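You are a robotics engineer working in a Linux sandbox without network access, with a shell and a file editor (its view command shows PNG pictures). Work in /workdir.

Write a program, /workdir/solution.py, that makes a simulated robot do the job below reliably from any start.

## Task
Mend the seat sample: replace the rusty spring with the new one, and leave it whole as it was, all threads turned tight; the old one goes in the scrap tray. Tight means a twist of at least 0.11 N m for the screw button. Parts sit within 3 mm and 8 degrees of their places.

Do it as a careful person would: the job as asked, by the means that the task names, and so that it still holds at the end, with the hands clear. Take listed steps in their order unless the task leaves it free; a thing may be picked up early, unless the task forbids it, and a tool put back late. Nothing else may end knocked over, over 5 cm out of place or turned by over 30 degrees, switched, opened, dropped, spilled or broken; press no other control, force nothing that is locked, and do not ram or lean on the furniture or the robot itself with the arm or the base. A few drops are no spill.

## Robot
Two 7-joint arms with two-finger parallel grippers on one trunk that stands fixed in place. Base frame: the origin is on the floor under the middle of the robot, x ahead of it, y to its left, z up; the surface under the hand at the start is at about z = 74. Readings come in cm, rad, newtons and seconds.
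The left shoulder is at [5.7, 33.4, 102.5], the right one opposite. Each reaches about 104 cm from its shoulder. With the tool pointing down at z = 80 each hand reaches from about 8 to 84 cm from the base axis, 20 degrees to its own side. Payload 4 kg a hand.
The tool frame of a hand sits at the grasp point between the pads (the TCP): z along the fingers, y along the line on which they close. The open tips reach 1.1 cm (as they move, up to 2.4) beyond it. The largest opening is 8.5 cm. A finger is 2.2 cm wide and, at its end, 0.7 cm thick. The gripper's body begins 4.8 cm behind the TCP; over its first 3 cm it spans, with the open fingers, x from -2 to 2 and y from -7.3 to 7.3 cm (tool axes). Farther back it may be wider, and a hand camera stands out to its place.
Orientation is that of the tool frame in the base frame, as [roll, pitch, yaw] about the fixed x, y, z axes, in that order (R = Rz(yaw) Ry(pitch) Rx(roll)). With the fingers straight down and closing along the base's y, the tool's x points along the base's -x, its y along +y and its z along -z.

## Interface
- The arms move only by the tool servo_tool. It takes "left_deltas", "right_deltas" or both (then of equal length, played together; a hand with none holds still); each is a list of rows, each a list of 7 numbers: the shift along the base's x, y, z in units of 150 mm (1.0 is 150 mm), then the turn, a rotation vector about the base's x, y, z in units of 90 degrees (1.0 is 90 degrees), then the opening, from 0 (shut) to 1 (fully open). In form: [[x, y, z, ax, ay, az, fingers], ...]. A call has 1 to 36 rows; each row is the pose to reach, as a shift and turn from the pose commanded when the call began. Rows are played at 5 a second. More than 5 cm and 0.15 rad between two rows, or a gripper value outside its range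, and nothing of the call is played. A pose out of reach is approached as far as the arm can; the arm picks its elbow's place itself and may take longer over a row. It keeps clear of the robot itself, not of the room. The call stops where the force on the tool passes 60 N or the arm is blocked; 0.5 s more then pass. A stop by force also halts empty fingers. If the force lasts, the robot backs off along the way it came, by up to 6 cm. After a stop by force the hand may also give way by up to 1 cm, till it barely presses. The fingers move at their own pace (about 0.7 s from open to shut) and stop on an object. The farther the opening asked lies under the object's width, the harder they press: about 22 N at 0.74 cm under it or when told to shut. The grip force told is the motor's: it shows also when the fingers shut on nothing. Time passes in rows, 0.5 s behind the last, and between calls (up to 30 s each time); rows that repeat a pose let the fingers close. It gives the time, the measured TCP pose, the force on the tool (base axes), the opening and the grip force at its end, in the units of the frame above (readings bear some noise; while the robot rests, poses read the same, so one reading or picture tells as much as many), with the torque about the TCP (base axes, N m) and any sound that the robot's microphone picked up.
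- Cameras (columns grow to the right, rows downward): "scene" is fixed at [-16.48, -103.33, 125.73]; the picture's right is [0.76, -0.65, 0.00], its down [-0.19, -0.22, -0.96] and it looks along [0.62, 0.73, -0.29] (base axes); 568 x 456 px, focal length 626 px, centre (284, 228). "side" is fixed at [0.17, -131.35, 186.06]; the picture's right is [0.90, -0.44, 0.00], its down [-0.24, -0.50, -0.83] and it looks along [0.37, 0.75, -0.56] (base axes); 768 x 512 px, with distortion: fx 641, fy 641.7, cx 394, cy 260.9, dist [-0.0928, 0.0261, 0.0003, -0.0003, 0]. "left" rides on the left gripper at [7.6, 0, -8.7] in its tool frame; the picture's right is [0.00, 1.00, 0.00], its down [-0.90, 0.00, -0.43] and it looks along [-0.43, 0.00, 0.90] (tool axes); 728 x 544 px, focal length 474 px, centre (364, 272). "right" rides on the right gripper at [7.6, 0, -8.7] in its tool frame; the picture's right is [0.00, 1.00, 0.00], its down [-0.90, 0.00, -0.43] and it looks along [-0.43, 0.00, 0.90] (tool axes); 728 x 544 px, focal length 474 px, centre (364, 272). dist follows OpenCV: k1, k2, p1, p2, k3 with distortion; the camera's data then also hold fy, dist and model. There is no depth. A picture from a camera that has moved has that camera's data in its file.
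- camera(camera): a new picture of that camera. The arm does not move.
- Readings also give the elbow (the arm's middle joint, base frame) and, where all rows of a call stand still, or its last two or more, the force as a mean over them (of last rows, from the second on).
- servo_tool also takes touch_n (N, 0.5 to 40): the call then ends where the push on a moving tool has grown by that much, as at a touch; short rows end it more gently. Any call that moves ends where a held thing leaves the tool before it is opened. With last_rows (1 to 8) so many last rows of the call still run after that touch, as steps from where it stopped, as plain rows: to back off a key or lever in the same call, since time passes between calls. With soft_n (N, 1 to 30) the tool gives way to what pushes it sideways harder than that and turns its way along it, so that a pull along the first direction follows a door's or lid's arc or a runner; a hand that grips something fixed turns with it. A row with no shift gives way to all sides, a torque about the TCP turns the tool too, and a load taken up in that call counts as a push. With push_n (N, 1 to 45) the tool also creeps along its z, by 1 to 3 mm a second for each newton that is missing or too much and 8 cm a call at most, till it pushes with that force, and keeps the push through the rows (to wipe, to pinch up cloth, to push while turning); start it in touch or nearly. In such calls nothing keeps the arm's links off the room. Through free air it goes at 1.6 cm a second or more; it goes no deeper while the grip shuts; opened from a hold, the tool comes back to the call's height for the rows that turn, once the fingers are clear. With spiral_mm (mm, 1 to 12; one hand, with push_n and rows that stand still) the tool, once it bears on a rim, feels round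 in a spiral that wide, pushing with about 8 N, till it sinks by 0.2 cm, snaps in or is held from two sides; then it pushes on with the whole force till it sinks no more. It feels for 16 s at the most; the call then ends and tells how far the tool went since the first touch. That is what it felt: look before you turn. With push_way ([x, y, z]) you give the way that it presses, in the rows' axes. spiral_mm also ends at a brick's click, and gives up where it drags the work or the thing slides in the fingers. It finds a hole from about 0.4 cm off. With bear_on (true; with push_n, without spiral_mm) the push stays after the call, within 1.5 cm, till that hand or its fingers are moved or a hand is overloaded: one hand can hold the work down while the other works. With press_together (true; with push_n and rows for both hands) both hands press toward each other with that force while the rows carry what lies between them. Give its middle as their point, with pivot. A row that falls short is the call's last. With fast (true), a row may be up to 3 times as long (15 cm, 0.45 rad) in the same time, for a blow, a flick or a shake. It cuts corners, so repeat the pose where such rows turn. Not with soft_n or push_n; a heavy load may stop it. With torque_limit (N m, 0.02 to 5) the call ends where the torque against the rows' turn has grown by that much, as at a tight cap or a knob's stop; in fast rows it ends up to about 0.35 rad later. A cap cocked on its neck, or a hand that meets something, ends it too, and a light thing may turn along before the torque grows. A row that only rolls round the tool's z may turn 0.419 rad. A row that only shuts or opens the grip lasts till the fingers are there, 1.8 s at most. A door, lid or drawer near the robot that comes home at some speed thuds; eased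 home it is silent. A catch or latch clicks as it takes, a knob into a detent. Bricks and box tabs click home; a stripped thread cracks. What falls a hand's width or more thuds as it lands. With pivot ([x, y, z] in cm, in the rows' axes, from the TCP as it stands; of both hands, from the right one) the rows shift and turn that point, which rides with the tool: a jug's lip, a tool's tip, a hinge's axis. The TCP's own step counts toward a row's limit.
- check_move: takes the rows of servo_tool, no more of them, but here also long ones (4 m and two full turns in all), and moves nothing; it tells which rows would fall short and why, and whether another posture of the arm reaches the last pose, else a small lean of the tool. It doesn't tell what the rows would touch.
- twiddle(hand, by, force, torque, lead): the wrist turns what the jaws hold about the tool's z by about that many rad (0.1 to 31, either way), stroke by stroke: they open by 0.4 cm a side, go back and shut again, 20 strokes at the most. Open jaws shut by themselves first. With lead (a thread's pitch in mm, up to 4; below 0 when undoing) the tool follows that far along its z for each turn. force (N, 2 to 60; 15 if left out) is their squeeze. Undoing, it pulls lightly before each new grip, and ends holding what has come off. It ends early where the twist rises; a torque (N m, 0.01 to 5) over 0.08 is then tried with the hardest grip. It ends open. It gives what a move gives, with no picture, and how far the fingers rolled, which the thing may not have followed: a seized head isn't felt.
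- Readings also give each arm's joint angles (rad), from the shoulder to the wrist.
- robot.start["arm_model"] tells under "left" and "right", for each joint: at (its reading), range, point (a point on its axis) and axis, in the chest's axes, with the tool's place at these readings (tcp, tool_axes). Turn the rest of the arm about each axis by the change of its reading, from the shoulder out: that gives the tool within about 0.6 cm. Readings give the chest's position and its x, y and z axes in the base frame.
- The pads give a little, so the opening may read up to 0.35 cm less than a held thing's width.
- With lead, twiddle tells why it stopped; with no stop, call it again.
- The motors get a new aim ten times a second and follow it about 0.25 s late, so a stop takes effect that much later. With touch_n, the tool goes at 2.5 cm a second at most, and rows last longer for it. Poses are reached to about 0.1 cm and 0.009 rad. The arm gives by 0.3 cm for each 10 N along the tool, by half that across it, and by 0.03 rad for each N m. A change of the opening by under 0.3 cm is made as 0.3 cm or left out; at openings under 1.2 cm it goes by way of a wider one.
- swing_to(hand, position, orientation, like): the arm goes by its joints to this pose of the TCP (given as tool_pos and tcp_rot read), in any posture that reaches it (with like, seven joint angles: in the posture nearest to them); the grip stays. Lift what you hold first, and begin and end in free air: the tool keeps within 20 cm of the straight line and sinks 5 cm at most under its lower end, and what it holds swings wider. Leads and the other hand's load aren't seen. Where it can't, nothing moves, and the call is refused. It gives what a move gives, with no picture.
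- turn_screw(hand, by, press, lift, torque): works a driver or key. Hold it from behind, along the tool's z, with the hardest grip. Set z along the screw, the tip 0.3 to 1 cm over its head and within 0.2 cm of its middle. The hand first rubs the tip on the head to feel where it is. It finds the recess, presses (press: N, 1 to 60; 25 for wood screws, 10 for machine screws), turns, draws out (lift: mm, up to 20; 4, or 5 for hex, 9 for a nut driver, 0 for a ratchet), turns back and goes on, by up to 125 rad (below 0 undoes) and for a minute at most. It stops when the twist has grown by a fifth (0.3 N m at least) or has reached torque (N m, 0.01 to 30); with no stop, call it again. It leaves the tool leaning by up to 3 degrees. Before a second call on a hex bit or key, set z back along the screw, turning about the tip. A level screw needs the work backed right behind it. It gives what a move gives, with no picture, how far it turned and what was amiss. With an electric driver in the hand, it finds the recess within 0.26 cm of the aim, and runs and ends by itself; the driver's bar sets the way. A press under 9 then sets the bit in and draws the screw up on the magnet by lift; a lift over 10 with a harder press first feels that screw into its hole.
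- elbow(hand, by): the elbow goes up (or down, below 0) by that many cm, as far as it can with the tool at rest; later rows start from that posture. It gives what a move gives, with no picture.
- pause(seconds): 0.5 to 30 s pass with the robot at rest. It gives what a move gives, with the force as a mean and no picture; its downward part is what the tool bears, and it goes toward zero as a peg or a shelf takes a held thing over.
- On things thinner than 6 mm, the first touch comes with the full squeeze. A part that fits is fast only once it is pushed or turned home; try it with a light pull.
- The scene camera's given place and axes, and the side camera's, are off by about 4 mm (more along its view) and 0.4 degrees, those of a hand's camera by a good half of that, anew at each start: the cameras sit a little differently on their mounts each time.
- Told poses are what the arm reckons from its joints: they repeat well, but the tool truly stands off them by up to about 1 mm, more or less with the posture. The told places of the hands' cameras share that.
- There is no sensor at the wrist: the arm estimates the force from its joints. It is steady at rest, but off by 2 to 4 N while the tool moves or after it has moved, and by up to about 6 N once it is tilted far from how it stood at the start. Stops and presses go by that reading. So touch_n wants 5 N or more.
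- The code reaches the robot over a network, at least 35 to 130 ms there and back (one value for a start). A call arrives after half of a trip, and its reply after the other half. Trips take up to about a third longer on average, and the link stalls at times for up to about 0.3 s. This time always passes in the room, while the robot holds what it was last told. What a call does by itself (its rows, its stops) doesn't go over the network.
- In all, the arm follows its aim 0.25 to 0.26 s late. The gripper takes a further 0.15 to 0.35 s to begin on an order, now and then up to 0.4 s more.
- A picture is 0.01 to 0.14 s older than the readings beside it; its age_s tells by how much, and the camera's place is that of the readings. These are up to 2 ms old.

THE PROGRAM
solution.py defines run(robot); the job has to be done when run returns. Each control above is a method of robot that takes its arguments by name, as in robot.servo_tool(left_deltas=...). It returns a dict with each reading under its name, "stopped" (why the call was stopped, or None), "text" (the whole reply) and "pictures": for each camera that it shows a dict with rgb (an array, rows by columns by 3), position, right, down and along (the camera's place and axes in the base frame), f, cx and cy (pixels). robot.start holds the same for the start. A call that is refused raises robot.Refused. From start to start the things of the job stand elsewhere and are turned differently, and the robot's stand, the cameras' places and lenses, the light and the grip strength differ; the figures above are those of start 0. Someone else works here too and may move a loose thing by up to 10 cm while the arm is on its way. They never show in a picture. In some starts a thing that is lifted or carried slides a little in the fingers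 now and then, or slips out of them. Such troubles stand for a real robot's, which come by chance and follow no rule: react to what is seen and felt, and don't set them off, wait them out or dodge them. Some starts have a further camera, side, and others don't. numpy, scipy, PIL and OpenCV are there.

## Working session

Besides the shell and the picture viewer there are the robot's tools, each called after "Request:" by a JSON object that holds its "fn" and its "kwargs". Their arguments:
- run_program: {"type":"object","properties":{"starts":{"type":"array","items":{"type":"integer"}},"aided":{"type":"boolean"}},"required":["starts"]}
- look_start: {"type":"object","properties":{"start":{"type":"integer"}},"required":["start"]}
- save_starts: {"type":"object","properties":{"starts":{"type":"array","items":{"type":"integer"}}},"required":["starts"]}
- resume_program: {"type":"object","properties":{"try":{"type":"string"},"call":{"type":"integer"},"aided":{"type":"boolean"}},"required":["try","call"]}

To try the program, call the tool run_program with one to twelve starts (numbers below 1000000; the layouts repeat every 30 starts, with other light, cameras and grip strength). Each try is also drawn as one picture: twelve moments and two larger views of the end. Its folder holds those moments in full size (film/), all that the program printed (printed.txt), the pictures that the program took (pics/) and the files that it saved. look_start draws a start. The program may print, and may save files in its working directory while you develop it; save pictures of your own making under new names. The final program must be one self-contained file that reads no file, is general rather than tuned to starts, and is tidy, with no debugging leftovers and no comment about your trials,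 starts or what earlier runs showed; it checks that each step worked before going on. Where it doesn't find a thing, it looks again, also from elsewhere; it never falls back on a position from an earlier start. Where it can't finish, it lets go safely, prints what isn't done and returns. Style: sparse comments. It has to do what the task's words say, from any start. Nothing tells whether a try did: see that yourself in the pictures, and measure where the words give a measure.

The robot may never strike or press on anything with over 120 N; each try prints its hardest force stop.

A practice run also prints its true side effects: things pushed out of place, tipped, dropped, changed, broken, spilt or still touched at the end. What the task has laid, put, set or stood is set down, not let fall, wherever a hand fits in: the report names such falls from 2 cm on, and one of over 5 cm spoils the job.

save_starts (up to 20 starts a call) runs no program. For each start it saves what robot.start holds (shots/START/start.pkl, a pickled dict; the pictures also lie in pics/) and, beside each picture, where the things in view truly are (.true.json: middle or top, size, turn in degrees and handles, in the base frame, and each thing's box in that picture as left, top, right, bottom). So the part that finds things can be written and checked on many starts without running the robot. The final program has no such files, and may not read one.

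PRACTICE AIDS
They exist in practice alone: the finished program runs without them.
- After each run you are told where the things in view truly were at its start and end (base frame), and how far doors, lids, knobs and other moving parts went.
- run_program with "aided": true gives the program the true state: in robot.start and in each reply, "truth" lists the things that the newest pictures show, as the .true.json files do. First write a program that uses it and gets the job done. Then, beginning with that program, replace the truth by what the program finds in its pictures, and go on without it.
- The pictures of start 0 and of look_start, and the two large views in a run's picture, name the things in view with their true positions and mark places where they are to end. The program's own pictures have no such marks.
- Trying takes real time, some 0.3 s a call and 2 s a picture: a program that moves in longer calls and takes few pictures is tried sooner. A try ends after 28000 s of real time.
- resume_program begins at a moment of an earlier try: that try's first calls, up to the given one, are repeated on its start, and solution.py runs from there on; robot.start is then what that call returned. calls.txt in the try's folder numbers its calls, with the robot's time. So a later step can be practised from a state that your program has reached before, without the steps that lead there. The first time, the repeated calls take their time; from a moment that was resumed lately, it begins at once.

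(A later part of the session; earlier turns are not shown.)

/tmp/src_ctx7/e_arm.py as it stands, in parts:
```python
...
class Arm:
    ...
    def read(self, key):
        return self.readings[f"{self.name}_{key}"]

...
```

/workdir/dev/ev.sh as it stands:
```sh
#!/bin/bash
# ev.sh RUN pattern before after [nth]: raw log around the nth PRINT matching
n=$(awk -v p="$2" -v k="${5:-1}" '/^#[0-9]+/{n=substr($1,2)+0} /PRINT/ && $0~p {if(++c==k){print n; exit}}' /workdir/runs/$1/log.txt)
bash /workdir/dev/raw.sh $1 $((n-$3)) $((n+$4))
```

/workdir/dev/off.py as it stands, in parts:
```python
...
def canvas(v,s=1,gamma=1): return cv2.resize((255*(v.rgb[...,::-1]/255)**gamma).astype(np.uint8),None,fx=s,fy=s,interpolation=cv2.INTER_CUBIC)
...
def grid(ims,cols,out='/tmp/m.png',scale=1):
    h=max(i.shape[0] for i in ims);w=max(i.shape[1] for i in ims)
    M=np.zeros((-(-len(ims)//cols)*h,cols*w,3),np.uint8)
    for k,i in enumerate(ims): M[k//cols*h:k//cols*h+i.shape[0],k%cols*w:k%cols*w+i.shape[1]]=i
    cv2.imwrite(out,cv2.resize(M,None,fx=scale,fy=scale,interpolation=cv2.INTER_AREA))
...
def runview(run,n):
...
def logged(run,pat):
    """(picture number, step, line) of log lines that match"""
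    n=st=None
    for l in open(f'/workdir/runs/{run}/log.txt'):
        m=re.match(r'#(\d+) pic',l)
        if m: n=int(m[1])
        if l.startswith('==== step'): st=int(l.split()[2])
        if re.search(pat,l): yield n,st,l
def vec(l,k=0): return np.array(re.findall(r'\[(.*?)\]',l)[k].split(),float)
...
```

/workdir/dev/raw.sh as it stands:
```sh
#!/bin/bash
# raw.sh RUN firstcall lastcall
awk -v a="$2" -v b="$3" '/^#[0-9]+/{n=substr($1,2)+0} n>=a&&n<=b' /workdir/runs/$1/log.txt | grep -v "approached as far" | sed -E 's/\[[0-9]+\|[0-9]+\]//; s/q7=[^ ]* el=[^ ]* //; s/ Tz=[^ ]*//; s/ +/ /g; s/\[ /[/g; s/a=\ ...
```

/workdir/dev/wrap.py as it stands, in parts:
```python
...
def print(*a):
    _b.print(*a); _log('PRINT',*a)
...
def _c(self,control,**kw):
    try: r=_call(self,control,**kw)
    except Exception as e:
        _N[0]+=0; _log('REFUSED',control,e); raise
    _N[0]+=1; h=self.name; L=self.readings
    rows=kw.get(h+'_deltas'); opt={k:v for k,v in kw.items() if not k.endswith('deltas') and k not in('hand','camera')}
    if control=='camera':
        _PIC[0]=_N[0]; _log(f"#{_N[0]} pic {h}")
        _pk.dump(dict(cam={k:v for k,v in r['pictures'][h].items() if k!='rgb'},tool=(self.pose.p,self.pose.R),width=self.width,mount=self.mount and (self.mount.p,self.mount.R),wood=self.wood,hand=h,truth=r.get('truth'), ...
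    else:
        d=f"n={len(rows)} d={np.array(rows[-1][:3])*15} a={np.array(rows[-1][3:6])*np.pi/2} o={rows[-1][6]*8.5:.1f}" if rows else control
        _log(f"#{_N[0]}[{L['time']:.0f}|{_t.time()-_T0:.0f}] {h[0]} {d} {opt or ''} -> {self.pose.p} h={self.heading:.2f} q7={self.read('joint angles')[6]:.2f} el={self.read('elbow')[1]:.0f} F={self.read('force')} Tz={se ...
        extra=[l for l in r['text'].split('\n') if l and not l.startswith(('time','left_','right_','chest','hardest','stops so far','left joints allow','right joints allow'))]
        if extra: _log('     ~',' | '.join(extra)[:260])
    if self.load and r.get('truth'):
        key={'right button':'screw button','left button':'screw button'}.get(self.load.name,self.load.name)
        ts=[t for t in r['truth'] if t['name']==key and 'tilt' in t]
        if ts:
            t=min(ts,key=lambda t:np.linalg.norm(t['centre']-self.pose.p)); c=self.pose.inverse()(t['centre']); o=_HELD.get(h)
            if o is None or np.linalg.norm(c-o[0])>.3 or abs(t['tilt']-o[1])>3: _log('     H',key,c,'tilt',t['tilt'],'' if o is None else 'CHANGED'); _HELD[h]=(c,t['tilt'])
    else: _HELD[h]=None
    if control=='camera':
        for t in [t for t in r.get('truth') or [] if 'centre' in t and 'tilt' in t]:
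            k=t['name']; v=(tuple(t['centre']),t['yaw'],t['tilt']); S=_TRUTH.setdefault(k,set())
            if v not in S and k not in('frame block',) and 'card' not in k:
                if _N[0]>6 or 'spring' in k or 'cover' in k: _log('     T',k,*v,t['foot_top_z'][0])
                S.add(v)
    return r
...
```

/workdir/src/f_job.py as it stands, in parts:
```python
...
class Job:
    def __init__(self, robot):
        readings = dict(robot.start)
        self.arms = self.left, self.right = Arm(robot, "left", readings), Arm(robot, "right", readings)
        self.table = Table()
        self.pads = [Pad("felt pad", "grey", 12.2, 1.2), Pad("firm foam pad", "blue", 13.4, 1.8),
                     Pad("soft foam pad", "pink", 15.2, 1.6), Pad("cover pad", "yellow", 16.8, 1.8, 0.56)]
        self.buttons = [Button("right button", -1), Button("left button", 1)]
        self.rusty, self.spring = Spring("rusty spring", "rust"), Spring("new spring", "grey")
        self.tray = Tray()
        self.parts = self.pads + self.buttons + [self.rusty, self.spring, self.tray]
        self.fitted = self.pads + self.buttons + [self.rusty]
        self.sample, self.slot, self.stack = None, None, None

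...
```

```bash
cd /workdir && grep -E "^#|~|REFUSED" runs/024_start101/log.txt | grep -v " pic " | sed -E 's/F=.*w=/w=/; s/ +/ /g' | cut -c1-210 | sed -n '1,60p'
```

```text
#1[2|1] l elbow {'by': 30} -> [ 42.26 34.13 113.67] h=-3.14 q7=2.96 el=40 w=8.52 gf=0.1 
 ~ left hand out of reach, approached as far as the arm can: row 1
#6[4|6] r n=7 d=[ 0.28 -21.57 -5.11] a=[-0. 0. -0.54] o=8.5 -> [ 36.32 -32.56 110.54] h=2.60 q7=2.58 el=-34 w=8.52 gf=0.1 
#7[10|9] l n=22 d=[10.53 -8.26 -4.7 ] a=[-0. 0. 2.73] o=8.5 -> [ 52.8 25.89 109.02] h=-0.41 q7=0.04 el=38 w=8.52 gf=0.1 
#8[11|10] l elbow {'by': 30} -> [ 52.8 25.91 109.02] h=-0.41 q7=0.11 el=36 w=8.52 gf=0.0 
 ~ left hand out of reach, approached as far as the arm can: row 1
#9[15|12] l n=16 d=[ 7.66 -6.01 -3.44] a=[ 0. -0. 1.98] o=8.5 -> [ 60.49 19.85 105.54] h=1.56 q7=-2.04 el=35 w=8.52 gf=0.0 
#10[16|13] l elbow {'by': 30} -> [ 60.45 19.84 105.6 ] h=1.57 q7=-2.00 el=34 w=8.52 gf=0.0 
 ~ left hand out of reach, approached as far as the arm can: row 1
#12[18|17] l n=1 d=[0. 0. 0.] a=[0. 0. 0.] o=0.0 -> [ 60.45 19.86 105.57] h=1.57 q7=-2.00 el=34 w=0.0 gf=21.6 
#13[20|18] l n=5 d=[-13.46 -6.87 -5.76] a=[-0. -0. 0.] o=0.0 -> [46.87 12.97 99.76] h=1.57 q7=-2.41 el=36 w=0.0 gf=21.8 
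#14[21|19] l elbow {'by': 30} -> [46.93 13.03 99.78] h=1.57 q7=-2.35 el=35 w=0.0 gf=21.9 
 ~ left hand out of reach, approached as far as the arm can: row 1
#15[23|20] l n=6 d=[ 0.04 0.01 -20.56] a=[-0. -0. 0.] o=0.0 -> [46.99 12.98 79.25] h=1.57 q7=-2.66 el=34 w=0.0 gf=22.3 
#16[28|22] l n=27 d=[-0.01 -0.01 -3.98] a=[ 0. 0. -0.] o=0.0 {'touch_n': 6} -> [47.03 12.99 76.47] h=1.57 q7=-2.74 el=34 w=0.0 gf=21.5 STOP
 ~ stopped in row 22 (left hand): the force on the tool changed by as much as was asked; the commanded pose now lies on the row's line, as far along as the tool got
#17[29|22] l n=2 d=[0. 0. 6.] a=[ 0. -0. -0.] o=0.0 -> [47.01 13.01 82.45] h=1.57 q7=-2.67 el=36 w=0.0 gf=22.3 
#18[31|23] l n=1 d=[0. 0. 0.] a=[0. 0. 0.] o=8.5 -> [47.01 12.97 82.46] h=1.57 q7=-2.66 el=36 w=8.52 gf=0.1 
#19[32|24] l n=5 d=[-0.01 -0.02 17.07] a=[-0. -0. -0.] o=8.5 -> [46.93 12.96 99.55] h=1.57 q7=-2.46 el=37 w=8.52 gf=0.0 
#20[35|25] l n=9 d=[ 6.53 -8.61 -0. ] a=[ 0. 0. -1.09] o=8.5 -> [52.61 5.78 99.63] h=0.65 q7=-1.84 el=35 w=8.52 gf=0.0 
 ~ left hand out of reach, approached as far as the arm can: row 8 (row 8: joint 1 at its end (1 is at the shoulder); short by 0.5 cm and 0.052 rad)
#21[36|26] l elbow {'by': 30} -> [52.59 5.79 99.61] h=0.65 q7=-1.80 el=35 w=8.52 gf=0.0 
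 ~ left hand out of reach, approached as far as the arm can: row 1
REFUSED servo_tool row 1 steps farther than a row can; nothing moved
#22[37|26] l n=6 d=[ 3.8 -5.25 -0.09] a=[ 0. -0. -0.65] o=8.5 -> [52.71 5.72 99.56] h=0.62 q7=-1.78 el=35 w=8.52 gf=0.1 
 ~ left hand out of reach, approached as far as the arm can: row 1 (row 1: joint 1 at its end (1 is at the shoulder); short by 0.9 cm and 0.087 rad)
#23[38|27] l elbow {'by': 30} -> [52.7 5.74 99.57] h=0.62 q7=-1.78 el=35 w=8.52 gf=0.1 
 ~ left hand out of reach, approached as far as the arm can: row 1
#25[40|29] l n=1 d=[0. 0. 0.] a=[0. 0. 0.] o=4.6 -> [52.63 5.66 99.51] h=0.62 q7=-1.80 el=35 w=4.61 gf=0.1 
#26[41|29] l n=8 d=[ 1.93 -1.25 -0. ] a=[ 0. -0. -0.99] o=4.6 -> [52.9 5.66 99.54] h=0.56 q7=-1.71 el=34 w=4.61 gf=0.1 
 ~ left hand out of reach, approached as far as the arm can: row 1 (row 1: joint 1 at its end (1 is at the shoulder); short by 0.2 cm and 0.07 rad)
#27[42|30] l elbow {'by': 30} -> [52.89 5.65 99.53] h=0.56 q7=-1.71 el=34 w=4.61 gf=0.0 
 ~ left hand out of reach, approached as far as the arm can: row 1
REFUSED servo_tool row 1 steps farther than a row can; nothing moved
#28[43|30] l n=5 d=[ 3.51 -5.13 -0. ] a=[ 0.01 0. -0.57] o=4.6 -> [53.04 5.63 99.52] h=0.55 q7=-1.71 el=35 w=4.61 gf=0.1 
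 ~ left hand out of reach, approached as far as the arm can: row 1 (row 1: joint 1 at its end (1 is at the shoulder); short by 1.1 cm and 0.105 rad)
#29[44|30] l elbow {'by': 30} -> [53.04 5.6 99.54] h=0.56 q7=-1.71 el=35 w=4.61 gf=0.0 
 ~ left hand out of reach, approached as far as the arm can: row 1
#31[45|32] l n=9 d=[ 2.07 -1.39 0. ] a=[ 0. -0. -1.09] o=4.6 -> [53.31 5.52 99.63] h=0.44 q7=-1.58 el=35 w=4.61 gf=0.0 
 ~ left hand out of reach, approached as far as the arm can: row 2 (row 2: joint 1 at its end (1 is at the shoulder); short by 0.4 cm and 0.122 rad)
#32[46|32] l elbow {'by': 30} -> [53.31 5.52 99.61] h=0.44 q7=-1.58 el=34 w=4.61 gf=0.1 
 ~ left hand out of reach, approached as far as the arm can: row 1
REFUSED servo_tool row 1 steps farther than a row can; nothing moved
#33[47|33] l n=4 d=[ 3.1 -4.99 -0.09] a=[ 0.02 0. -0.44] o=4.6 -> [53.39 5.5 99.59] h=0.43 q7=-1.58 el=35 w=4.61 gf=0.0 
 ~ left hand out of reach, approached as far as the arm can: row 1 (row 1: joint 1 at its end (1 is at the shoulder); short by 1.4 cm and 0.105 rad)
#34[48|33] l elbow {'by': 30} -> [53.39 5.5 99.58] h=0.43 q7=-1.58 el=35 w=4.61 gf=0.0 
 ~ left hand out of reach, approached as far as the arm can: row 1
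#36[49|35] l n=9 d=[ 2.04 -1.4 -0.02] a=[ 0.01 -0. -1.09] o=4.6 -> [53.56 5.5 99.53] h=0.30 q7=-1.45 el=35 w=4.61 gf=0.1 
 ~ left hand out of reach, approached as far as the arm can: row 2 (row 2: joint 1 at its end (1 is at the shoulder); short by 0.4 cm and 0.105 rad)
#37[50|35] l elbow {'by': 30} -> [53.57 5.49 99.54] h=0.30 q7=-1.45 el=35 w=4.61 gf=0.1 
 ~ left hand out of reach, approached as far as the arm can: row 1
REFUSED servo_tool row 1 steps farther than a row can; nothing moved
#38[51|36] l n=3 d=[ 2.85 -4.97 0.01] a=[ 0.02 0.01 -0.3 ] o=4.6 -> [53.74 5.43 99.56] h=0.30 q7=-1.44 el=35 w=4.61 gf=0.0 
 ~ left hand out of reach, approached as far as the arm can: row 1 (row 1: joint 1 at its end (1 is at the shoulder); short by 1.8 cm and 0.105 rad)
#39[52|37] l elbow {'by': 30} -> [53.73 5.43 99.55] h=0.30 q7=-1.44 el=35 w=4.61 gf=0.0 
 ~ left hand out of reach, approached as far as the arm can: row 1
#41[53|38] l n=9 d=[ 2. -1.42 -0.01] a=[ 0.01 -0. -1.09] o=4.6 -> [53.99 5.53 99.63] h=0.24 q7=-1.36 el=35 w=4.61 gf=0.1 
 ~ left hand out of reach, approached as far as the arm can: row 1 (row 1: joint 1 at its end (1 is at the shoulder); short by 0.2 cm and 0.052 rad)
#42[54|39] l elbow {'by': 30} -> [54. 5.53 99.63] h=0.23 q7=-1.35 el=35 w=4.61 gf=0.0 
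 ~ left hand out of reach, approached as far as the arm can: row 1
```

Request:
{"fn": "save_starts", "kwargs": {"starts": [101,102,103,104,105,106,107,108,109,110,111,112,113,114,115,116,117,118,119,120]}}

```text
shots/101: start.pkl, pics/000_scene.true.json, pics/000_right.true.json, pics/000_left.true.json, pics/000_side.true.json
shots/102: start.pkl, pics/000_scene.true.json, pics/000_right.true.json, pics/000_left.true.json, pics/000_side.true.json
shots/103: start.pkl, pics/000_scene.true.json, pics/000_right.true.json, pics/000_left.true.json, pics/000_side.true.json
shots/104: start.pkl, pics/000_scene.true.json, pics/000_right.true.json, pics/000_left.true.json, pics/000_side.true.json
shots/105: start.pkl, pics/000_scene.true.json, pics/000_right.true.json, pics/000_left.true.json, pics/000_side.true.json
shots/106: start.pkl, pics/000_scene.true.json, pics/000_right.true.json, pics/000_left.true.json, pics/000_side.true.json
shots/107: start.pkl, pics/000_scene.true.json, pics/000_right.true.json, pics/000_left.true.json, pics/000_side.true.json
shots/108: start.pkl, pics/000_scene.true.json, pics/000_right.true.json, pics/000_left.true.json, pics/000_side.true.json
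shots/109: start.pkl, pics/000_scene.true.json, pics/000_right.true.json, pics/000_left.true.json, pics/000_side.true.json
shots/110: start.pkl, pics/000_scene.true.json, pics/000_right.true.json, pics/000_left.true.json, pics/000_side.true.json
shots/111: start.pkl, pics/000_scene.true.json, pics/000_right.true.json, pics/000_left.true.json, pics/000_side.true.json
shots/112: start.pkl, pics/000_scene.true.json, pics/000_right.true.json, pics/000_left.true.json, pics/000_side.true.json
shots/113: start.pkl, pics/000_scene.true.json, pics/000_right.true.json, pics/000_left.true.json, pics/000_side.true.json
shots/114: start.pkl, pics/000_scene.true.json, pics/000_right.true.json, pics/000_left.true.json, pics/000_side.true.json
shots/115: start.pkl, pics/000_scene.true.json, pics/000_right.true.json, pics/000_left.true.json, pics/000_side.true.json
shots/116: start.pkl, pics/000_scene.true.json, pics/000_right.true.json, pics/000_left.true.json, pics/000_side.true.json
shots/117: start.pkl, pics/000_scene.true.json, pics/000_right.true.json, pics/000_left.true.json, pics/000_side.true.json
shots/118: start.pkl, pics/000_scene.true.json, pics/000_right.true.json, pics/000_left.true.json, pics/000_side.true.json
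shots/119: start.pkl, pics/000_scene.true.json, pics/000_right.true.json, pics/000_left.true.json, pics/000_side.true.json
shots/120: start.pkl, pics/000_scene.true.json, pics/000_right.true.json, pics/000_left.true.json, pics/000_side.true.json
```

```bash
cd /workdir
python3 - <<'E'
import pickle,glob,numpy as np
np.set_printoptions(precision=2,suppress=True,linewidth=200)
ss=sorted(int(f.split('/')[1]) for f in glob.glob('shots/*/start.pkl'))
st=pickle.load(open('shots/101/start.pkl','rb'))
for h in('left','right'):
    m=st['arm_model'][h]; print(h,{k:np.array(v).round(2).tolist() for k,v in m.items()})
for s in ss:
    st=pickle.load(open(f'shots/{s}/start.pkl','rb'))
    print(s,np.array(st['left_joint angles'])[[0,1,2,3,4,6]],np.array(st['left_tool_pos']).round(0),np.array(st['right_joint angles'])[[0,1,2,4]],np.array(st['right_tool_pos']).round(0))
E
```

```text
Traceback (most recent call last):
  File "<stdin>", line 6, in <module>
numpy._core._exceptions._UFuncOutputCastingError: Cannot cast ufunc 'multiply' output from dtype('float64') to dtype('bool') with casting rule 'same_kind'
```

```bash
cd /workdir && python3 - <<'E'
import pickle,glob,numpy as np
np.set_printoptions(precision=2,suppress=True,linewidth=200)
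ss=sorted(int(f.split('/')[1]) for f in glob.glob('shots/*/start.pkl'))
st=pickle.load(open('shots/101/start.pkl','rb'))
for h in('left','right'):
    m=st['arm_model'][h]; print(h,m)
for s in ss:
    st=pickle.load(open(f'shots/{s}/start.pkl','rb'))
    print(s,np.array(st['left_joint angles'])[[0,1,2,4]],np.array(st['left_tool_pos']).round(0),np.array(st['right_joint angles'])[[0,1,2,4]],np.array(st['right_tool_pos']).round(0))
E
```

```text
left {'at': [2.00277, -0.43145, 1.51844, 1.47515, 0.43494, 1.67726, 2.70317], 'range': [[-3.05433, 3.05433], [-2.19911, 2.19911], [-3.05433, 3.05433], [0.03491, 2.53073], [-3.05433, 3.05433], [-2.04204, 2.04204], [-3.05433, 3.05433]], 'point': [[6.0, 33.0, -12.84], [6.49, 32.77, 0.0], [10.75, 40.5, 19.11], [14.16, 47.98, 38.49], [32.64, 38.66, 41.01], [42.17, 34.16, 42.16], [42.2, 34.15, 25.42]], 'axis': [[0.0, 0.0, -1.0], [0.9082, -0.4186, 0.0], [0.1751, 0.3799, 0.9083], [0.4272, 0.8019, -0.4177], [0.8997, -0.4228, 0.1085], [0.4252, 0.9051, 0.0013], [0.0027, 0.0001, -1.0]], 'slides': [False, False, False, False, False, False, False], 'tcp': [42.24, 34.15, 11.21], 'tool_axes': [[-1.0, 0.0007, -0.0027], [0.0007, 1.0, 0.0001], [0.0027, 0.0001, -1.0]]}
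right {'at': [0.59202, 0.14312, -0.04782, 1.35054, 0.00698, 1.64794, 2.50245], 'range': [[-3.05433, 3.05433], [-2.19911, 2.19911], [-3.05433, 3.05433], [0.03491, 2.53073], [-3.05433, 3.05433], [-2.04204, 2.04204], [-3.05433, 3.05433]], 'point': [[6.0, -33.0, -12.84], [6.3, -33.45, 0.0], [9.15, -32.3, 20.82], [11.26, -30.11, 41.65], [27.56, -17.21, 43.27], [36.03, -10.9, 44.08], [36.02, -10.89, 27.34]], 'axis': [[0.0, 0.0, 1.0], [-0.558, 0.8299, 0.0], [-0.1184, -0.0796, -0.9898], [-0.5967, 0.8025, 0.0068], [-0.8004, -0.5945, -0.0773], [-0.5963, 0.8028, -0.0001], [-0.0003, -0.0001, 1.0]], 'slides': [False, False, False, False, False, False, False], 'tcp': [36.02, -10.88, 13.13], 'tool_axes': [[-1.0, 0.0004, -0.0003], [0.0004, 1.0, 0.0001], [0.0003, 0.0001, -1.0]]}
0 [-0.66  0.34 -1.36  0.33] [ 40.  22. 115.] [ 0.23  0.34 -0.43  0.14] [ 45. -11. 112.]
1 [ 0.01  0.21 -0.45  0.09] [ 42.  19. 108.] [ 0.13  0.36 -0.57  0.19] [ 44. -12. 109.]
2 [ 0.07  0.01 -0.12  0.  ] [ 37.  27. 116.] [ 0.19  0.36 -0.5   0.17] [ 45. -11. 111.]
3 [-0.22  0.18 -0.65  0.11] [ 41.  21. 110.] [ 0.29  0.38 -0.38  0.14] [ 45.  -9. 106.]
4 [-0.59  0.29 -0.89  0.22] [ 45.  30. 111.] [-0.18  0.31 -0.82  0.23] [ 43. -17. 109.]
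5 [ 2.21 -0.51  1.33  0.5 ] [ 39.  25. 113.] [ 0.36  0.4  -0.33  0.13] [ 45.  -8. 108.]
6 [ 1.76 -0.4   1.09  0.36] [ 34.  30. 118.] [ 0.7   0.32 -0.09  0.03] [ 38.  -2. 106.]
7 [ 0.08  0.24  0.5  -0.12] [ 46.  44. 113.] [ 0.37  0.39 -0.32  0.12] [ 45.  -8. 112.]
8 [ 1.99 -0.37  1.62  0.37] [ 42.  34. 111.] [ 0.72  0.27 -0.04  0.01] [ 37.  -4. 112.]
9 [-0.29  0.22 -0.78  0.15] [ 41.  21. 109.] [ 0.13  0.34 -0.52  0.17] [ 44. -12. 109.]
10 [-0.15  0.19 -0.6   0.11] [ 41.  21. 110.] [-0.14  0.28 -0.76  0.2 ] [ 43. -17. 112.]
11 [-0.96  0.44 -1.41  0.44] [ 43.  33. 108.] [ 0.12  0.34 -0.56  0.18] [ 44. -12. 110.]
12 [-0.48  0.23 -1.    0.2 ] [ 41.  22. 111.] [ 0.55  0.11 -0.05  0.01] [ 35. -13. 116.]
13 [-0.9   0.28 -1.49  0.28] [ 38.  26. 118.] [ 0.01  0.27 -0.54  0.14] [ 43. -17. 108.]
14 [-0.16  0.09 -0.47  0.04] [ 39.  24. 117.] [ 0.58  0.13 -0.04  0.01] [ 36. -12. 119.]
15 [ 0.09  0.18  0.39 -0.07] [ 44.  41. 111.] [ 0.76  0.29  0.01 -0.  ] [ 37.  -3. 110.]
16 [ 0.24  0.05 -0.32  0.02] [ 34.  16. 117.] [ 0.52  0.09 -0.08  0.01] [ 35. -13. 117.]
17 [ 0.01  0.11 -0.32  0.03] [ 40.  23. 114.] [ 0.68  0.21 -0.01  0.  ] [ 37.  -7. 117.]
18 [-0.02  0.18 -0.46  0.08] [ 41.  20. 115.] [ 0.55  0.14 -0.1   0.01] [ 36. -11. 118.]
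19 [-0.06  0.14 -0.44  0.06] [ 41.  22. 116.] [ 0.54  0.13 -0.1   0.01] [ 36. -12. 118.]
20 [ 0.3   0.04 -0.25  0.01] [ 34.  16. 117.] [ 0.42  0.37 -0.22  0.08] [ 45.  -8. 112.]
21 [-0.62  0.1  -0.94  0.08] [ 38.  25. 114.] [ 0.31  0.38 -0.37  0.13] [ 45.  -9. 109.]
22 [-0.7   0.47 -1.54  0.47] [ 40.  22. 110.] [ 0.75  0.24  0.04 -0.01] [ 37.  -6. 114.]
23 [-0.36  0.08 -0.64  0.05] [ 39.  25. 113.] [-0.18  0.31 -0.82  0.23] [ 43. -17. 108.]
24 [-0.17  0.19 -0.63  0.11] [ 41.  21. 110.] [ 0.16  0.33 -0.46  0.14] [ 44. -13. 108.]
25 [-0.19  0.19 -0.65  0.11] [ 41.  21. 111.] [ 0.53  0.13 -0.1   0.01] [ 36. -12. 117.]
26 [-0.18  0.18 -0.62  0.11] [ 41.  21. 109.] [ 0.62  0.18 -0.06  0.01] [ 37.  -9. 117.]
27 [-0.75  0.53 -1.45  0.53] [ 46.  30. 112.] [ 0.37  0.38 -0.3   0.11] [ 45.  -8. 112.]
28 [ 1.41 -0.18  1.08  0.16] [ 35.  30. 116.] [ 0.75  0.27  0.01 -0.01] [ 37.  -4. 114.]
29 [-0.33  0.18 -0.77  0.13] [ 40.  22. 110.] [ 0.15  0.33 -0.51  0.15] [ 44. -13. 113.]
101 [ 2.   -0.43  1.52  0.43] [ 42.  34. 114.] [ 0.59  0.14 -0.05  0.01] [ 36. -11. 116.]
102 [-0.51  0.18 -0.98  0.15] [ 40.  23. 118.] [ 0.21  0.34 -0.45  0.15] [ 45. -11. 111.]
103 [ 0.06  0.17 -0.35  0.06] [ 41.  20. 116.] [ 0.3   0.34 -0.34  0.11] [ 45. -11. 113.]
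104 [-0.46  0.15 -0.87  0.12] [ 40.  23. 111.] [ 0.26  0.35 -0.4   0.13] [ 45. -11. 111.]
105 [ 0.3   0.26  0.74 -0.17] [ 45.  43. 109.] [ 0.81  0.24  0.13 -0.03] [ 37.  -5. 113.]
106 [ 0.17  0.12 -0.17  0.02] [ 40.  22. 117.] [ 0.07  0.31 -0.55  0.16] [ 44. -14. 109.]
107 [-0.33  0.07 -0.61  0.04] [ 38.  25. 112.] [ 0.3   0.33 -0.32  0.1 ] [ 45. -11. 113.]
108 [ 0.    0.04 -0.21  0.01] [ 38.  26. 117.] [ 0.29  0.37 -0.39  0.14] [ 45.  -9. 109.]
109 [-0.92  0.34 -1.61  0.35] [ 38.  26. 118.] [ 0.6   0.15 -0.04  0.01] [ 36. -11. 118.]
110 [-0.18  0.2  -0.29  0.06] [ 45.  31. 108.] [ 0.56  0.16 -0.1   0.02] [ 36. -10. 118.]
111 [-0.18  0.21 -0.68  0.14] [ 42.  20. 111.] [ 0.53  0.11 -0.09  0.01] [ 35. -13. 118.]
112 [-0.02  0.03 -0.23  0.01] [ 38.  26. 114.] [ 0.63  0.28 -0.14  0.04] [ 37.  -5. 106.]
113 [ 0.91  0.29  1.15 -0.27] [ 45.  30. 111.] [-0.34  0.39 -1.11  0.35] [ 43. -17. 109.]
114 [-0.3   0.15 -0.71  0.1 ] [ 40.  23. 117.] [-0.14  0.28 -0.76  0.19] [ 43. -17. 112.]
115 [-0.32  0.22 -0.85  0.16] [ 41.  21. 117.] [ 0.18  0.34 -0.48  0.15] [ 44. -12. 111.]
116 [-0.62  0.31 -1.31  0.3 ] [ 40.  22. 118.] [ 0.37  0.37 -0.29  0.1 ] [ 45.  -9. 112.]
117 [-0.61  0.2  -1.12  0.19] [ 39.  24. 117.] [ 0.42  0.4  -0.24  0.09] [ 45.  -7. 106.]
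118 [ 2.04 -0.61  1.03  0.54] [ 35.  30. 116.] [ 0.67  0.2  -0.01  0.  ] [ 37.  -8. 115.]
119 [-0.01  0.14 -0.39  0.05] [ 41.  22. 115.] [ 0.61  0.17 -0.06  0.01] [ 36. -10. 115.]
120 [-0.37  0.13 -0.74  0.09] [ 39.  23. 114.] [ 0.67  0.21 -0.03  0.01] [ 37.  -7. 114.]
```

```bash
cd /workdir && cat > /tmp/drops.py <<'E'
exec(open('/workdir/dev/off.py').read())
DROPS=[]
for run in sorted(os.path.basename(r) for r in glob.glob('/workdir/runs/022*')):
    cur=None
    for l in open(f'/workdir/runs/{run}/log.txt'):
        if l.startswith('DROP'): cur=dict(run=run,name=l[5:l.index('[')].strip(),p=vec(l),pics=[]); DROPS.append(cur)
        elif l.startswith('ENDDROP'): cur=None
        elif cur and re.match(r'#(\d+) pic',l): cur['pics'].append(int(re.match(r'#(\d+) pic',l)[1]))
for d in DROPS:
    key={'right button':'screw button','left button':'screw button','new spring':'spring'}.get(d['name'],d['name']); ts=[]
    for n in d['pics']:
        for t in pickle.load(open(f"/workdir/runs/{d['run']}/v{n}.pkl",'rb'))['truth']:
            if t['name']==key and not any(u['centre']==t['centre'] for u in ts): ts.append(t)
    d['truth']=ts
pickle.dump(DROPS,open('/tmp/drops.pkl','wb'))
print(DROPS[0]['truth'][0])
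for k,d in enumerate(DROPS):
    ts=sorted(d['truth'],key=lambda t:np.linalg.norm(t['centre'][:2]-d['p'][:2]))
    if 'button' in d['name']: ts=[t for t in ts if abs(t['centre'][2]-93.4)>.3]
    if d['name']=='new spring': ts=ts[:2]
    print(k,d['run'][9:],d['name'],d['p'].round(0),[(*t['centre'],t['yaw'],t['tilt']) for t in ts[:2]])
E
python3 /tmp/drops.py
```

```text
{'name': 'screw button', 'centre': [60.5, 21.3, 93.4], 'size': [3.1, 3.1, 1.8], 'yaw': -90.0, 'tilt': 0, 'foot_top_z': [92.6, 94.3]}
0 60 right button [ 61. -13.  99.] [(65.1, -22.3, 74.9, -79.0, 180)]
1 60 left button [73. 27. 79.] [(73.1, 26.9, 74.9, 3.0, 0), (65.1, -22.3, 74.9, -79.0, 180)]
2 60 cover pad [50.  9. 99.] [(52.5, 8.7, 76.2, -91.0, 148)]
3 60 soft foam pad [47.  9. 90.] [(46.6, 8.9, 74.8, -91.0, 0)]
4 60 firm foam pad [61.  9. 99.] [(60.3, 8.6, 92.8, -91.0, 8)]
5 62 right button [56. -1. 99.] [(55.7, -7.0, 74.9, -68.0, 0)]
6 62 left button [56. 39. 89.] [(56.4, 40.0, 74.9, 2.0, 0), (55.7, -7.0, 74.9, -68.0, 0)]
7 62 cover pad [41. 13. 87.] [(41.1, 12.9, 74.9, -90.0, 0)]
8 62 soft foam pad [41. 13. 99.] [(40.7, 13.2, 76.6, -88.0, 0)]
9 65 right button [ 47. -20.  99.] [(46.9, -19.5, 74.9, -50.0, 0)]
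10 65 left button [59. 38. 99.] [(61.6, 37.6, 74.9, -11.0, 0), (46.9, -19.5, 74.9, -50.0, 0)]
11 65 cover pad [66. 19. 99.] [(65.5, 18.6, 91.7, -90.0, 0)]
12 65 soft foam pad [52. 19. 99.] [(50.5, 19.4, 76.6, -88.0, 0)]
13 65 firm foam pad [52. 19. 85.] [(52.0, 19.1, 78.3, -90.0, 0)]
14 65 felt pad [52. 19. 99.] [(58.8, 19.1, 76.3, -90.0, 136)]
15 65 rusty spring [66. 21. 99.] [(59.7, 20.1, 81.3, -122.0, 71)]
16 65 new spring [62. 29. 99.] [(65.5, 26.6, 83.2, -90.0, 0), (65.5, 15.8, 83.2, -90.0, 0)]
17 71 right button [60.  1. 99.] [(60.5, 0.7, 94.0, -3.0, 0)]
18 71 left button [57. 39. 89.] [(57.6, 40.1, 74.9, -7.0, 0), (60.5, 0.7, 94.0, -3.0, 0)]
19 71 cover pad [47. 10. 99.] [(47.9, 9.9, 74.9, -103.0, 0)]
20 71 soft foam pad [60. 13. 99.] [(60.5, 13.5, 91.6, -90.0, 6)]
21 73 right button [ 57. -18.  82.] [(57.0, -17.9, 74.9, -42.0, 0)]
22 73 left button [55. 34. 89.] [(54.8, 33.9, 74.9, -10.0, 0), (57.0, -17.9, 74.9, -42.0, 0)]
23 73 cover pad [69. 17. 99.] [(66.4, 15.7, 74.9, -90.0, 0)]
24 73 soft foam pad [69. 17. 84.] [(69.0, 17.0, 76.6, -90.0, 0)]
25 73 firm foam pad [66. 15. 99.] [(63.8, 12.8, 76.9, -90.0, 33)]
26 73 felt pad [69. 17. 90.] [(77.5, 17.9, 74.6, -92.0, 180)]
27 73 rusty spring [ 43. -22.  99.] [(41.1, -19.7, 77.8, -89.0, 56)]
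28 73 new spring [55. 11. 91.] [(55.5, 11.2, 83.2, -158.0, 0), (55.5, 5.8, 83.2, -90.0, 0)]
29 76 right button [ 61. -13.  99.] [(61.2, -20.5, 74.9, -37.0, 180)]
30 76 left button [61. 21. 99.] [(60.5, 21.3, 94.0, -1.0, 0), (61.2, -20.5, 74.9, -37.0, 180)]
31 76 cover pad [47.  9. 99.] [(48.0, 8.4, 74.9, -94.0, 0)]
32 82 right button [47.  1. 79.] [(47.0, 0.9, 74.9, 0.0, 0)]
33 82 left button [74. 28. 79.] [(74.0, 27.9, 74.9, -33.0, 0), (47.0, 0.9, 74.9, 0.0, 0)]
34 82 cover pad [61. 24. 99.] [(62.3, 22.6, 91.7, -135.0, 0)]
35 87 right button [ 55. -11.  99.] [(55.2, -7.6, 74.9, -26.0, 0)]
36 87 left button [68. 31. 99.] [(66.0, 29.4, 74.9, -9.0, 0), (55.2, -7.6, 74.9, -26.0, 0)]
37 87 cover pad [42. 14. 99.] [(47.5, 13.7, 76.2, -90.0, 31)]
38 87 soft foam pad [42. 14. 80.] [(41.9, 14.0, 74.8, -90.0, 0)]
39 87 firm foam pad [42. 14. 85.] [(41.8, 14.0, 76.5, -89.0, 0)]
40 87 felt pad [42. 14. 99.] [(40.9, 14.1, 78.0, -91.0, 0)]
41 87 rusty spring [ 43. -17.  99.] [(43.2, -17.1, 77.4, -82.0, 0)]
42 87 new spring [55. 16. 89.] [(55.4, 16.2, 83.2, 57.0, 0), (55.5, 10.8, 83.2, -90.0, 0)]
```

```bash
cd /workdir && cat > /tmp/show.py <<'E'
exec(open('/workdir/dev/off.py').read())
D=pickle.load(open('/tmp/drops.pkl','rb')); ims=[]
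for a in sys.argv[1:]:
    k,j=map(int,a.split(':')); d=D[k]; v=runview(d['run'],d['pics'][j]); im=canvas(v); cv2.putText(im,a,(10,30),0,1,(0,0,255),2); ims.append(im)
grid(ims,3,scale=0.62)
E
python3 /tmp/show.py 2:0 14:0 25:0 37:0 34:0 15:1 0:0 27:0 26:0
```

```text
(no output)
```

View /tmp/m.png

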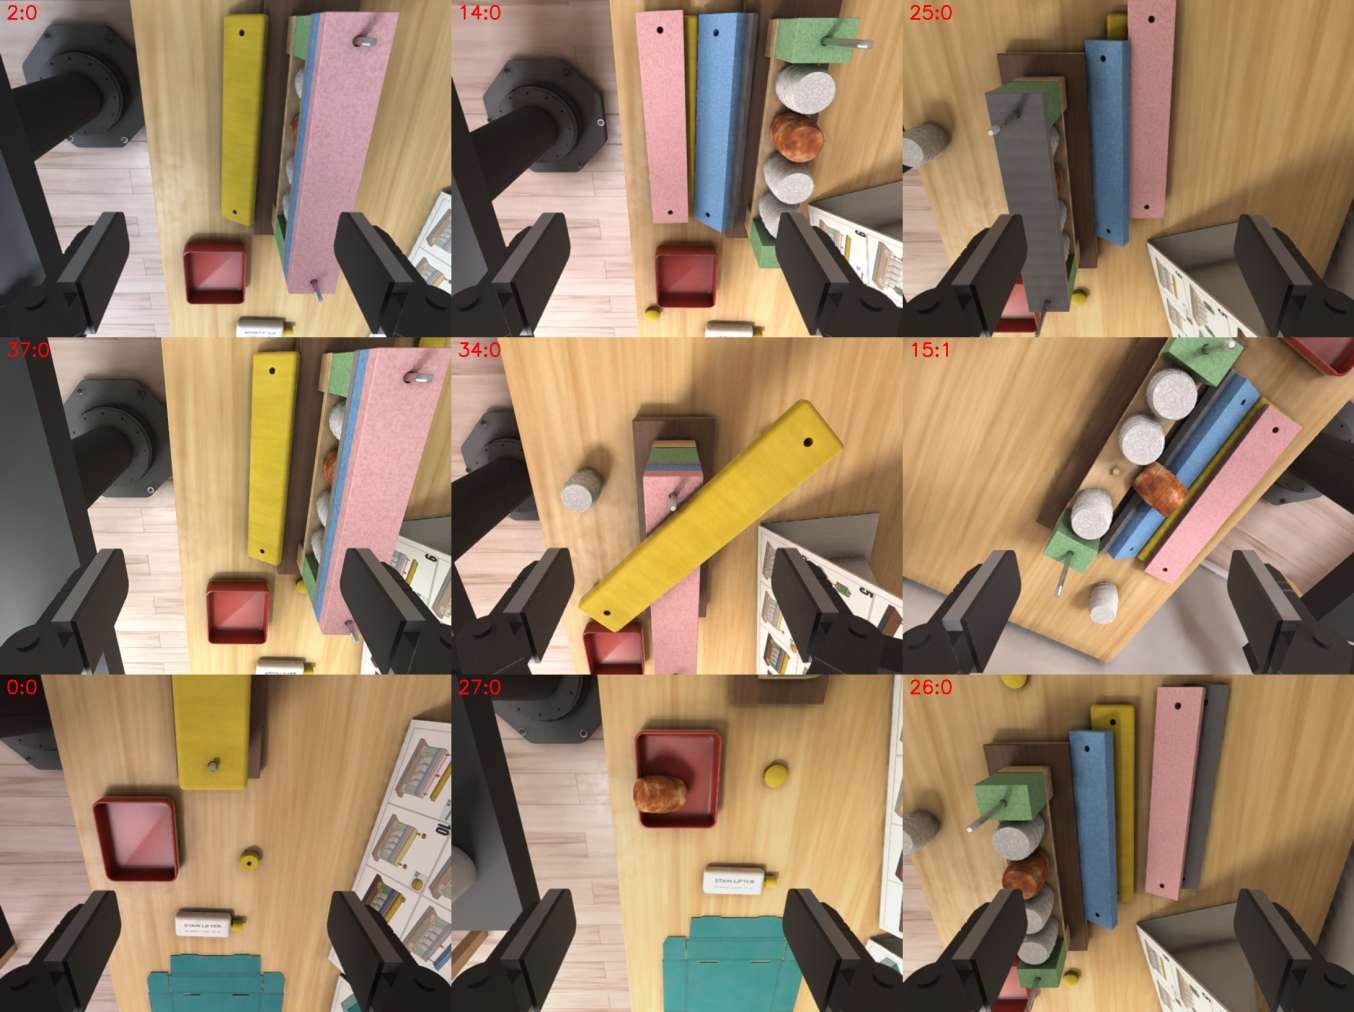

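```bash
cd /workdir && for s in 35 37 38 45; do echo "== $s"; grep -n "PRINT" runs/021_start$s/log.txt | head -3 | cut -c1-120; done; for s in 35 37 38 45; do echo "== $s"; V='pic|fit_|ease|find_|~|hangs|inspect' W=150 bash dev/ev.sh 021_start$s "not in the hand" 3 9 | grep -E "^#|  ?T | H |PRINT" | awk '/PRINT/{p=1} !p||/ T /' | head -9; done
```

```text
== 35
811:PRINT Trying to put back the firm foam pad: the firm foam pad is not in the hand
846:PRINT Trying to put back the firm foam pad: the left hand met something on its way
848:PRINT Trying to put back the firm foam pad: the firm foam pad is not in the hand
== 37
599:PRINT Trying to take off the felt pad: the felt pad is not in the hand
664:PRINT Trying to take off the felt pad: the felt pad is nowhere to be seen
750:PRINT Trying to take off the felt pad: the felt pad is nowhere to be seen
== 38
321:PRINT Trying to take off the cover pad: the cover pad is not in the hand
1068:PRINT Trying to screw on the left button: the left button is not between the fingers
== 45
360:PRINT Trying to take off the soft foam pad: the soft foam pad is not in the hand
694:PRINT Trying to put back the felt pad: the felt pad is not in the hand
== 35
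#465 l n=1 d=[0. 0. 0.] o=4.7 -> [52.08 18.9 79.62] h=1.57 F=[-0.3, -0.9, -0.8] w=4.84 gf=6.1 STOP
#466 l n=5 d=[0. 0. 2.] o=4.7 {t12.0} -> [52.08 18.88 81.67] h=1.57 F=[-0.8, -0.4, -1.9] w=4.76 gf=0.1 STOP
 H firm [0.22 -0.09 3.37] tilt 0 CHANGED
#467 l n=1 d=[0. 0.02 -0.05] o=4.7 {t12.0} -> [52.08 18.88 81.66] h=1.57 F=[-0.8, -0.4, -2.0] w=4.76 gf=0.1 
#468 l n=6 d=[0. -0.01 17.75] o=4.7 -> [52.13 18.89 99.28] h=1.57 F=[-0.6, -1.0, -0.9] w=4.72 gf=0.0 
 H firm [0.17 -0.16 20.98] tilt 0 CHANGED
 T firm (52.0, 19.1, 78.3) -90.0 0 77.4
 T soft (52.0, 19.2, 76.6) -90.0 0 75.8
== 37
#341 l n=5 d=[0. 0. 2.] o=4.7 {t12.0} -> [55.45 18.47 98.44] h=1.58 F=[-1.1, -0.1, -1.5] w=4.92 gf=5.3 
#342 l n=1 d=[-0.02 0. 1.01] o=4.7 -> [55.43 18.48 99.47] h=1.58 F=[-1.4, 0.0, -0.1] w=4.92 gf=5.6 
#343 l n=4 d=[-13.44 0.5 -0.01] o=4.7 -> [42.02 18.99 99.42] h=1.58 F=[0.7, 0.2, -1.2] w=4.92 gf=5.1 
 H felt [-0.02 -0.03 2.42] tilt 1 CHANGED
#344 l n=5 d=[-0. -0. -15.71] o=4.7 -> [42.08 18.95 90.62] h=1.58 F=[-1.3, -0.2, 2.0] w=4.64 gf=0.1 STOP
 H felt [0. -0.36 10.82] tilt 0 CHANGED
 T felt (41.7, 19.1, 79.8) -88.0 0 79.2
 T firm (41.7, 19.1, 78.3) -88.0 0 77.4
 T soft (42.1, 19.0, 76.6) -89.0 0 75.8
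== 38
 T cover (55.4, 13.4, 94.7) -90.0 0 93.8
#199 l n=5 d=[0. 0. 2.] o=4.7 {t12.0} -> [55.46 13.37 98.22] h=1.57 F=[0.2, -0.6, -0.7] w=5.47 gf=31.0 
#200 l n=1 d=[0. -0.03 1.26] o=4.7 -> [55.43 13.39 99.43] h=1.57 F=[-0.2, -1.0, 0.1] w=5.47 gf=31.3 
#201 l n=4 d=[-13.45 0.62 0. ] o=4.7 -> [41.96 13.98 99.41] h=1.57 F=[0.6, -0.4, 1.9] w=4.4 gf=0.0 STOP
 H cover [-0.15 -1.55 24.5 ] tilt 0 CHANGED
 T cover (40.5, 13.9, 74.9) -90.0 0 74.0
== 45
#223 l n=3 d=[0. 0.02 0.79] a=[-0.01 0. 0. ] o=4.7 {t12.0} -> [60.47 18.51 96.48] h=1.58 F=[-1.1, 1.2, -1.5] w=4.8 gf=3.4 
 T soft (60.5, 18.5, 94.8) -90.0 1 93.8
#225 l n=5 d=[0. 0. 2.] o=4.7 {t12.0} -> [60.49 18.54 98.46] h=1.58 F=[-0.5, 1.4, -0.7] w=4.1 gf=2.5 
#226 l n=1 d=[-0. 0.01 1. ] o=4.7 -> [60.49 18.57 99.32] h=1.58 F=[-1.8, 0.6, -0.3] w=4.68 gf=0.0 STOP
 H soft [0.1 -0.05 9.32] tilt 0 CHANGED
```

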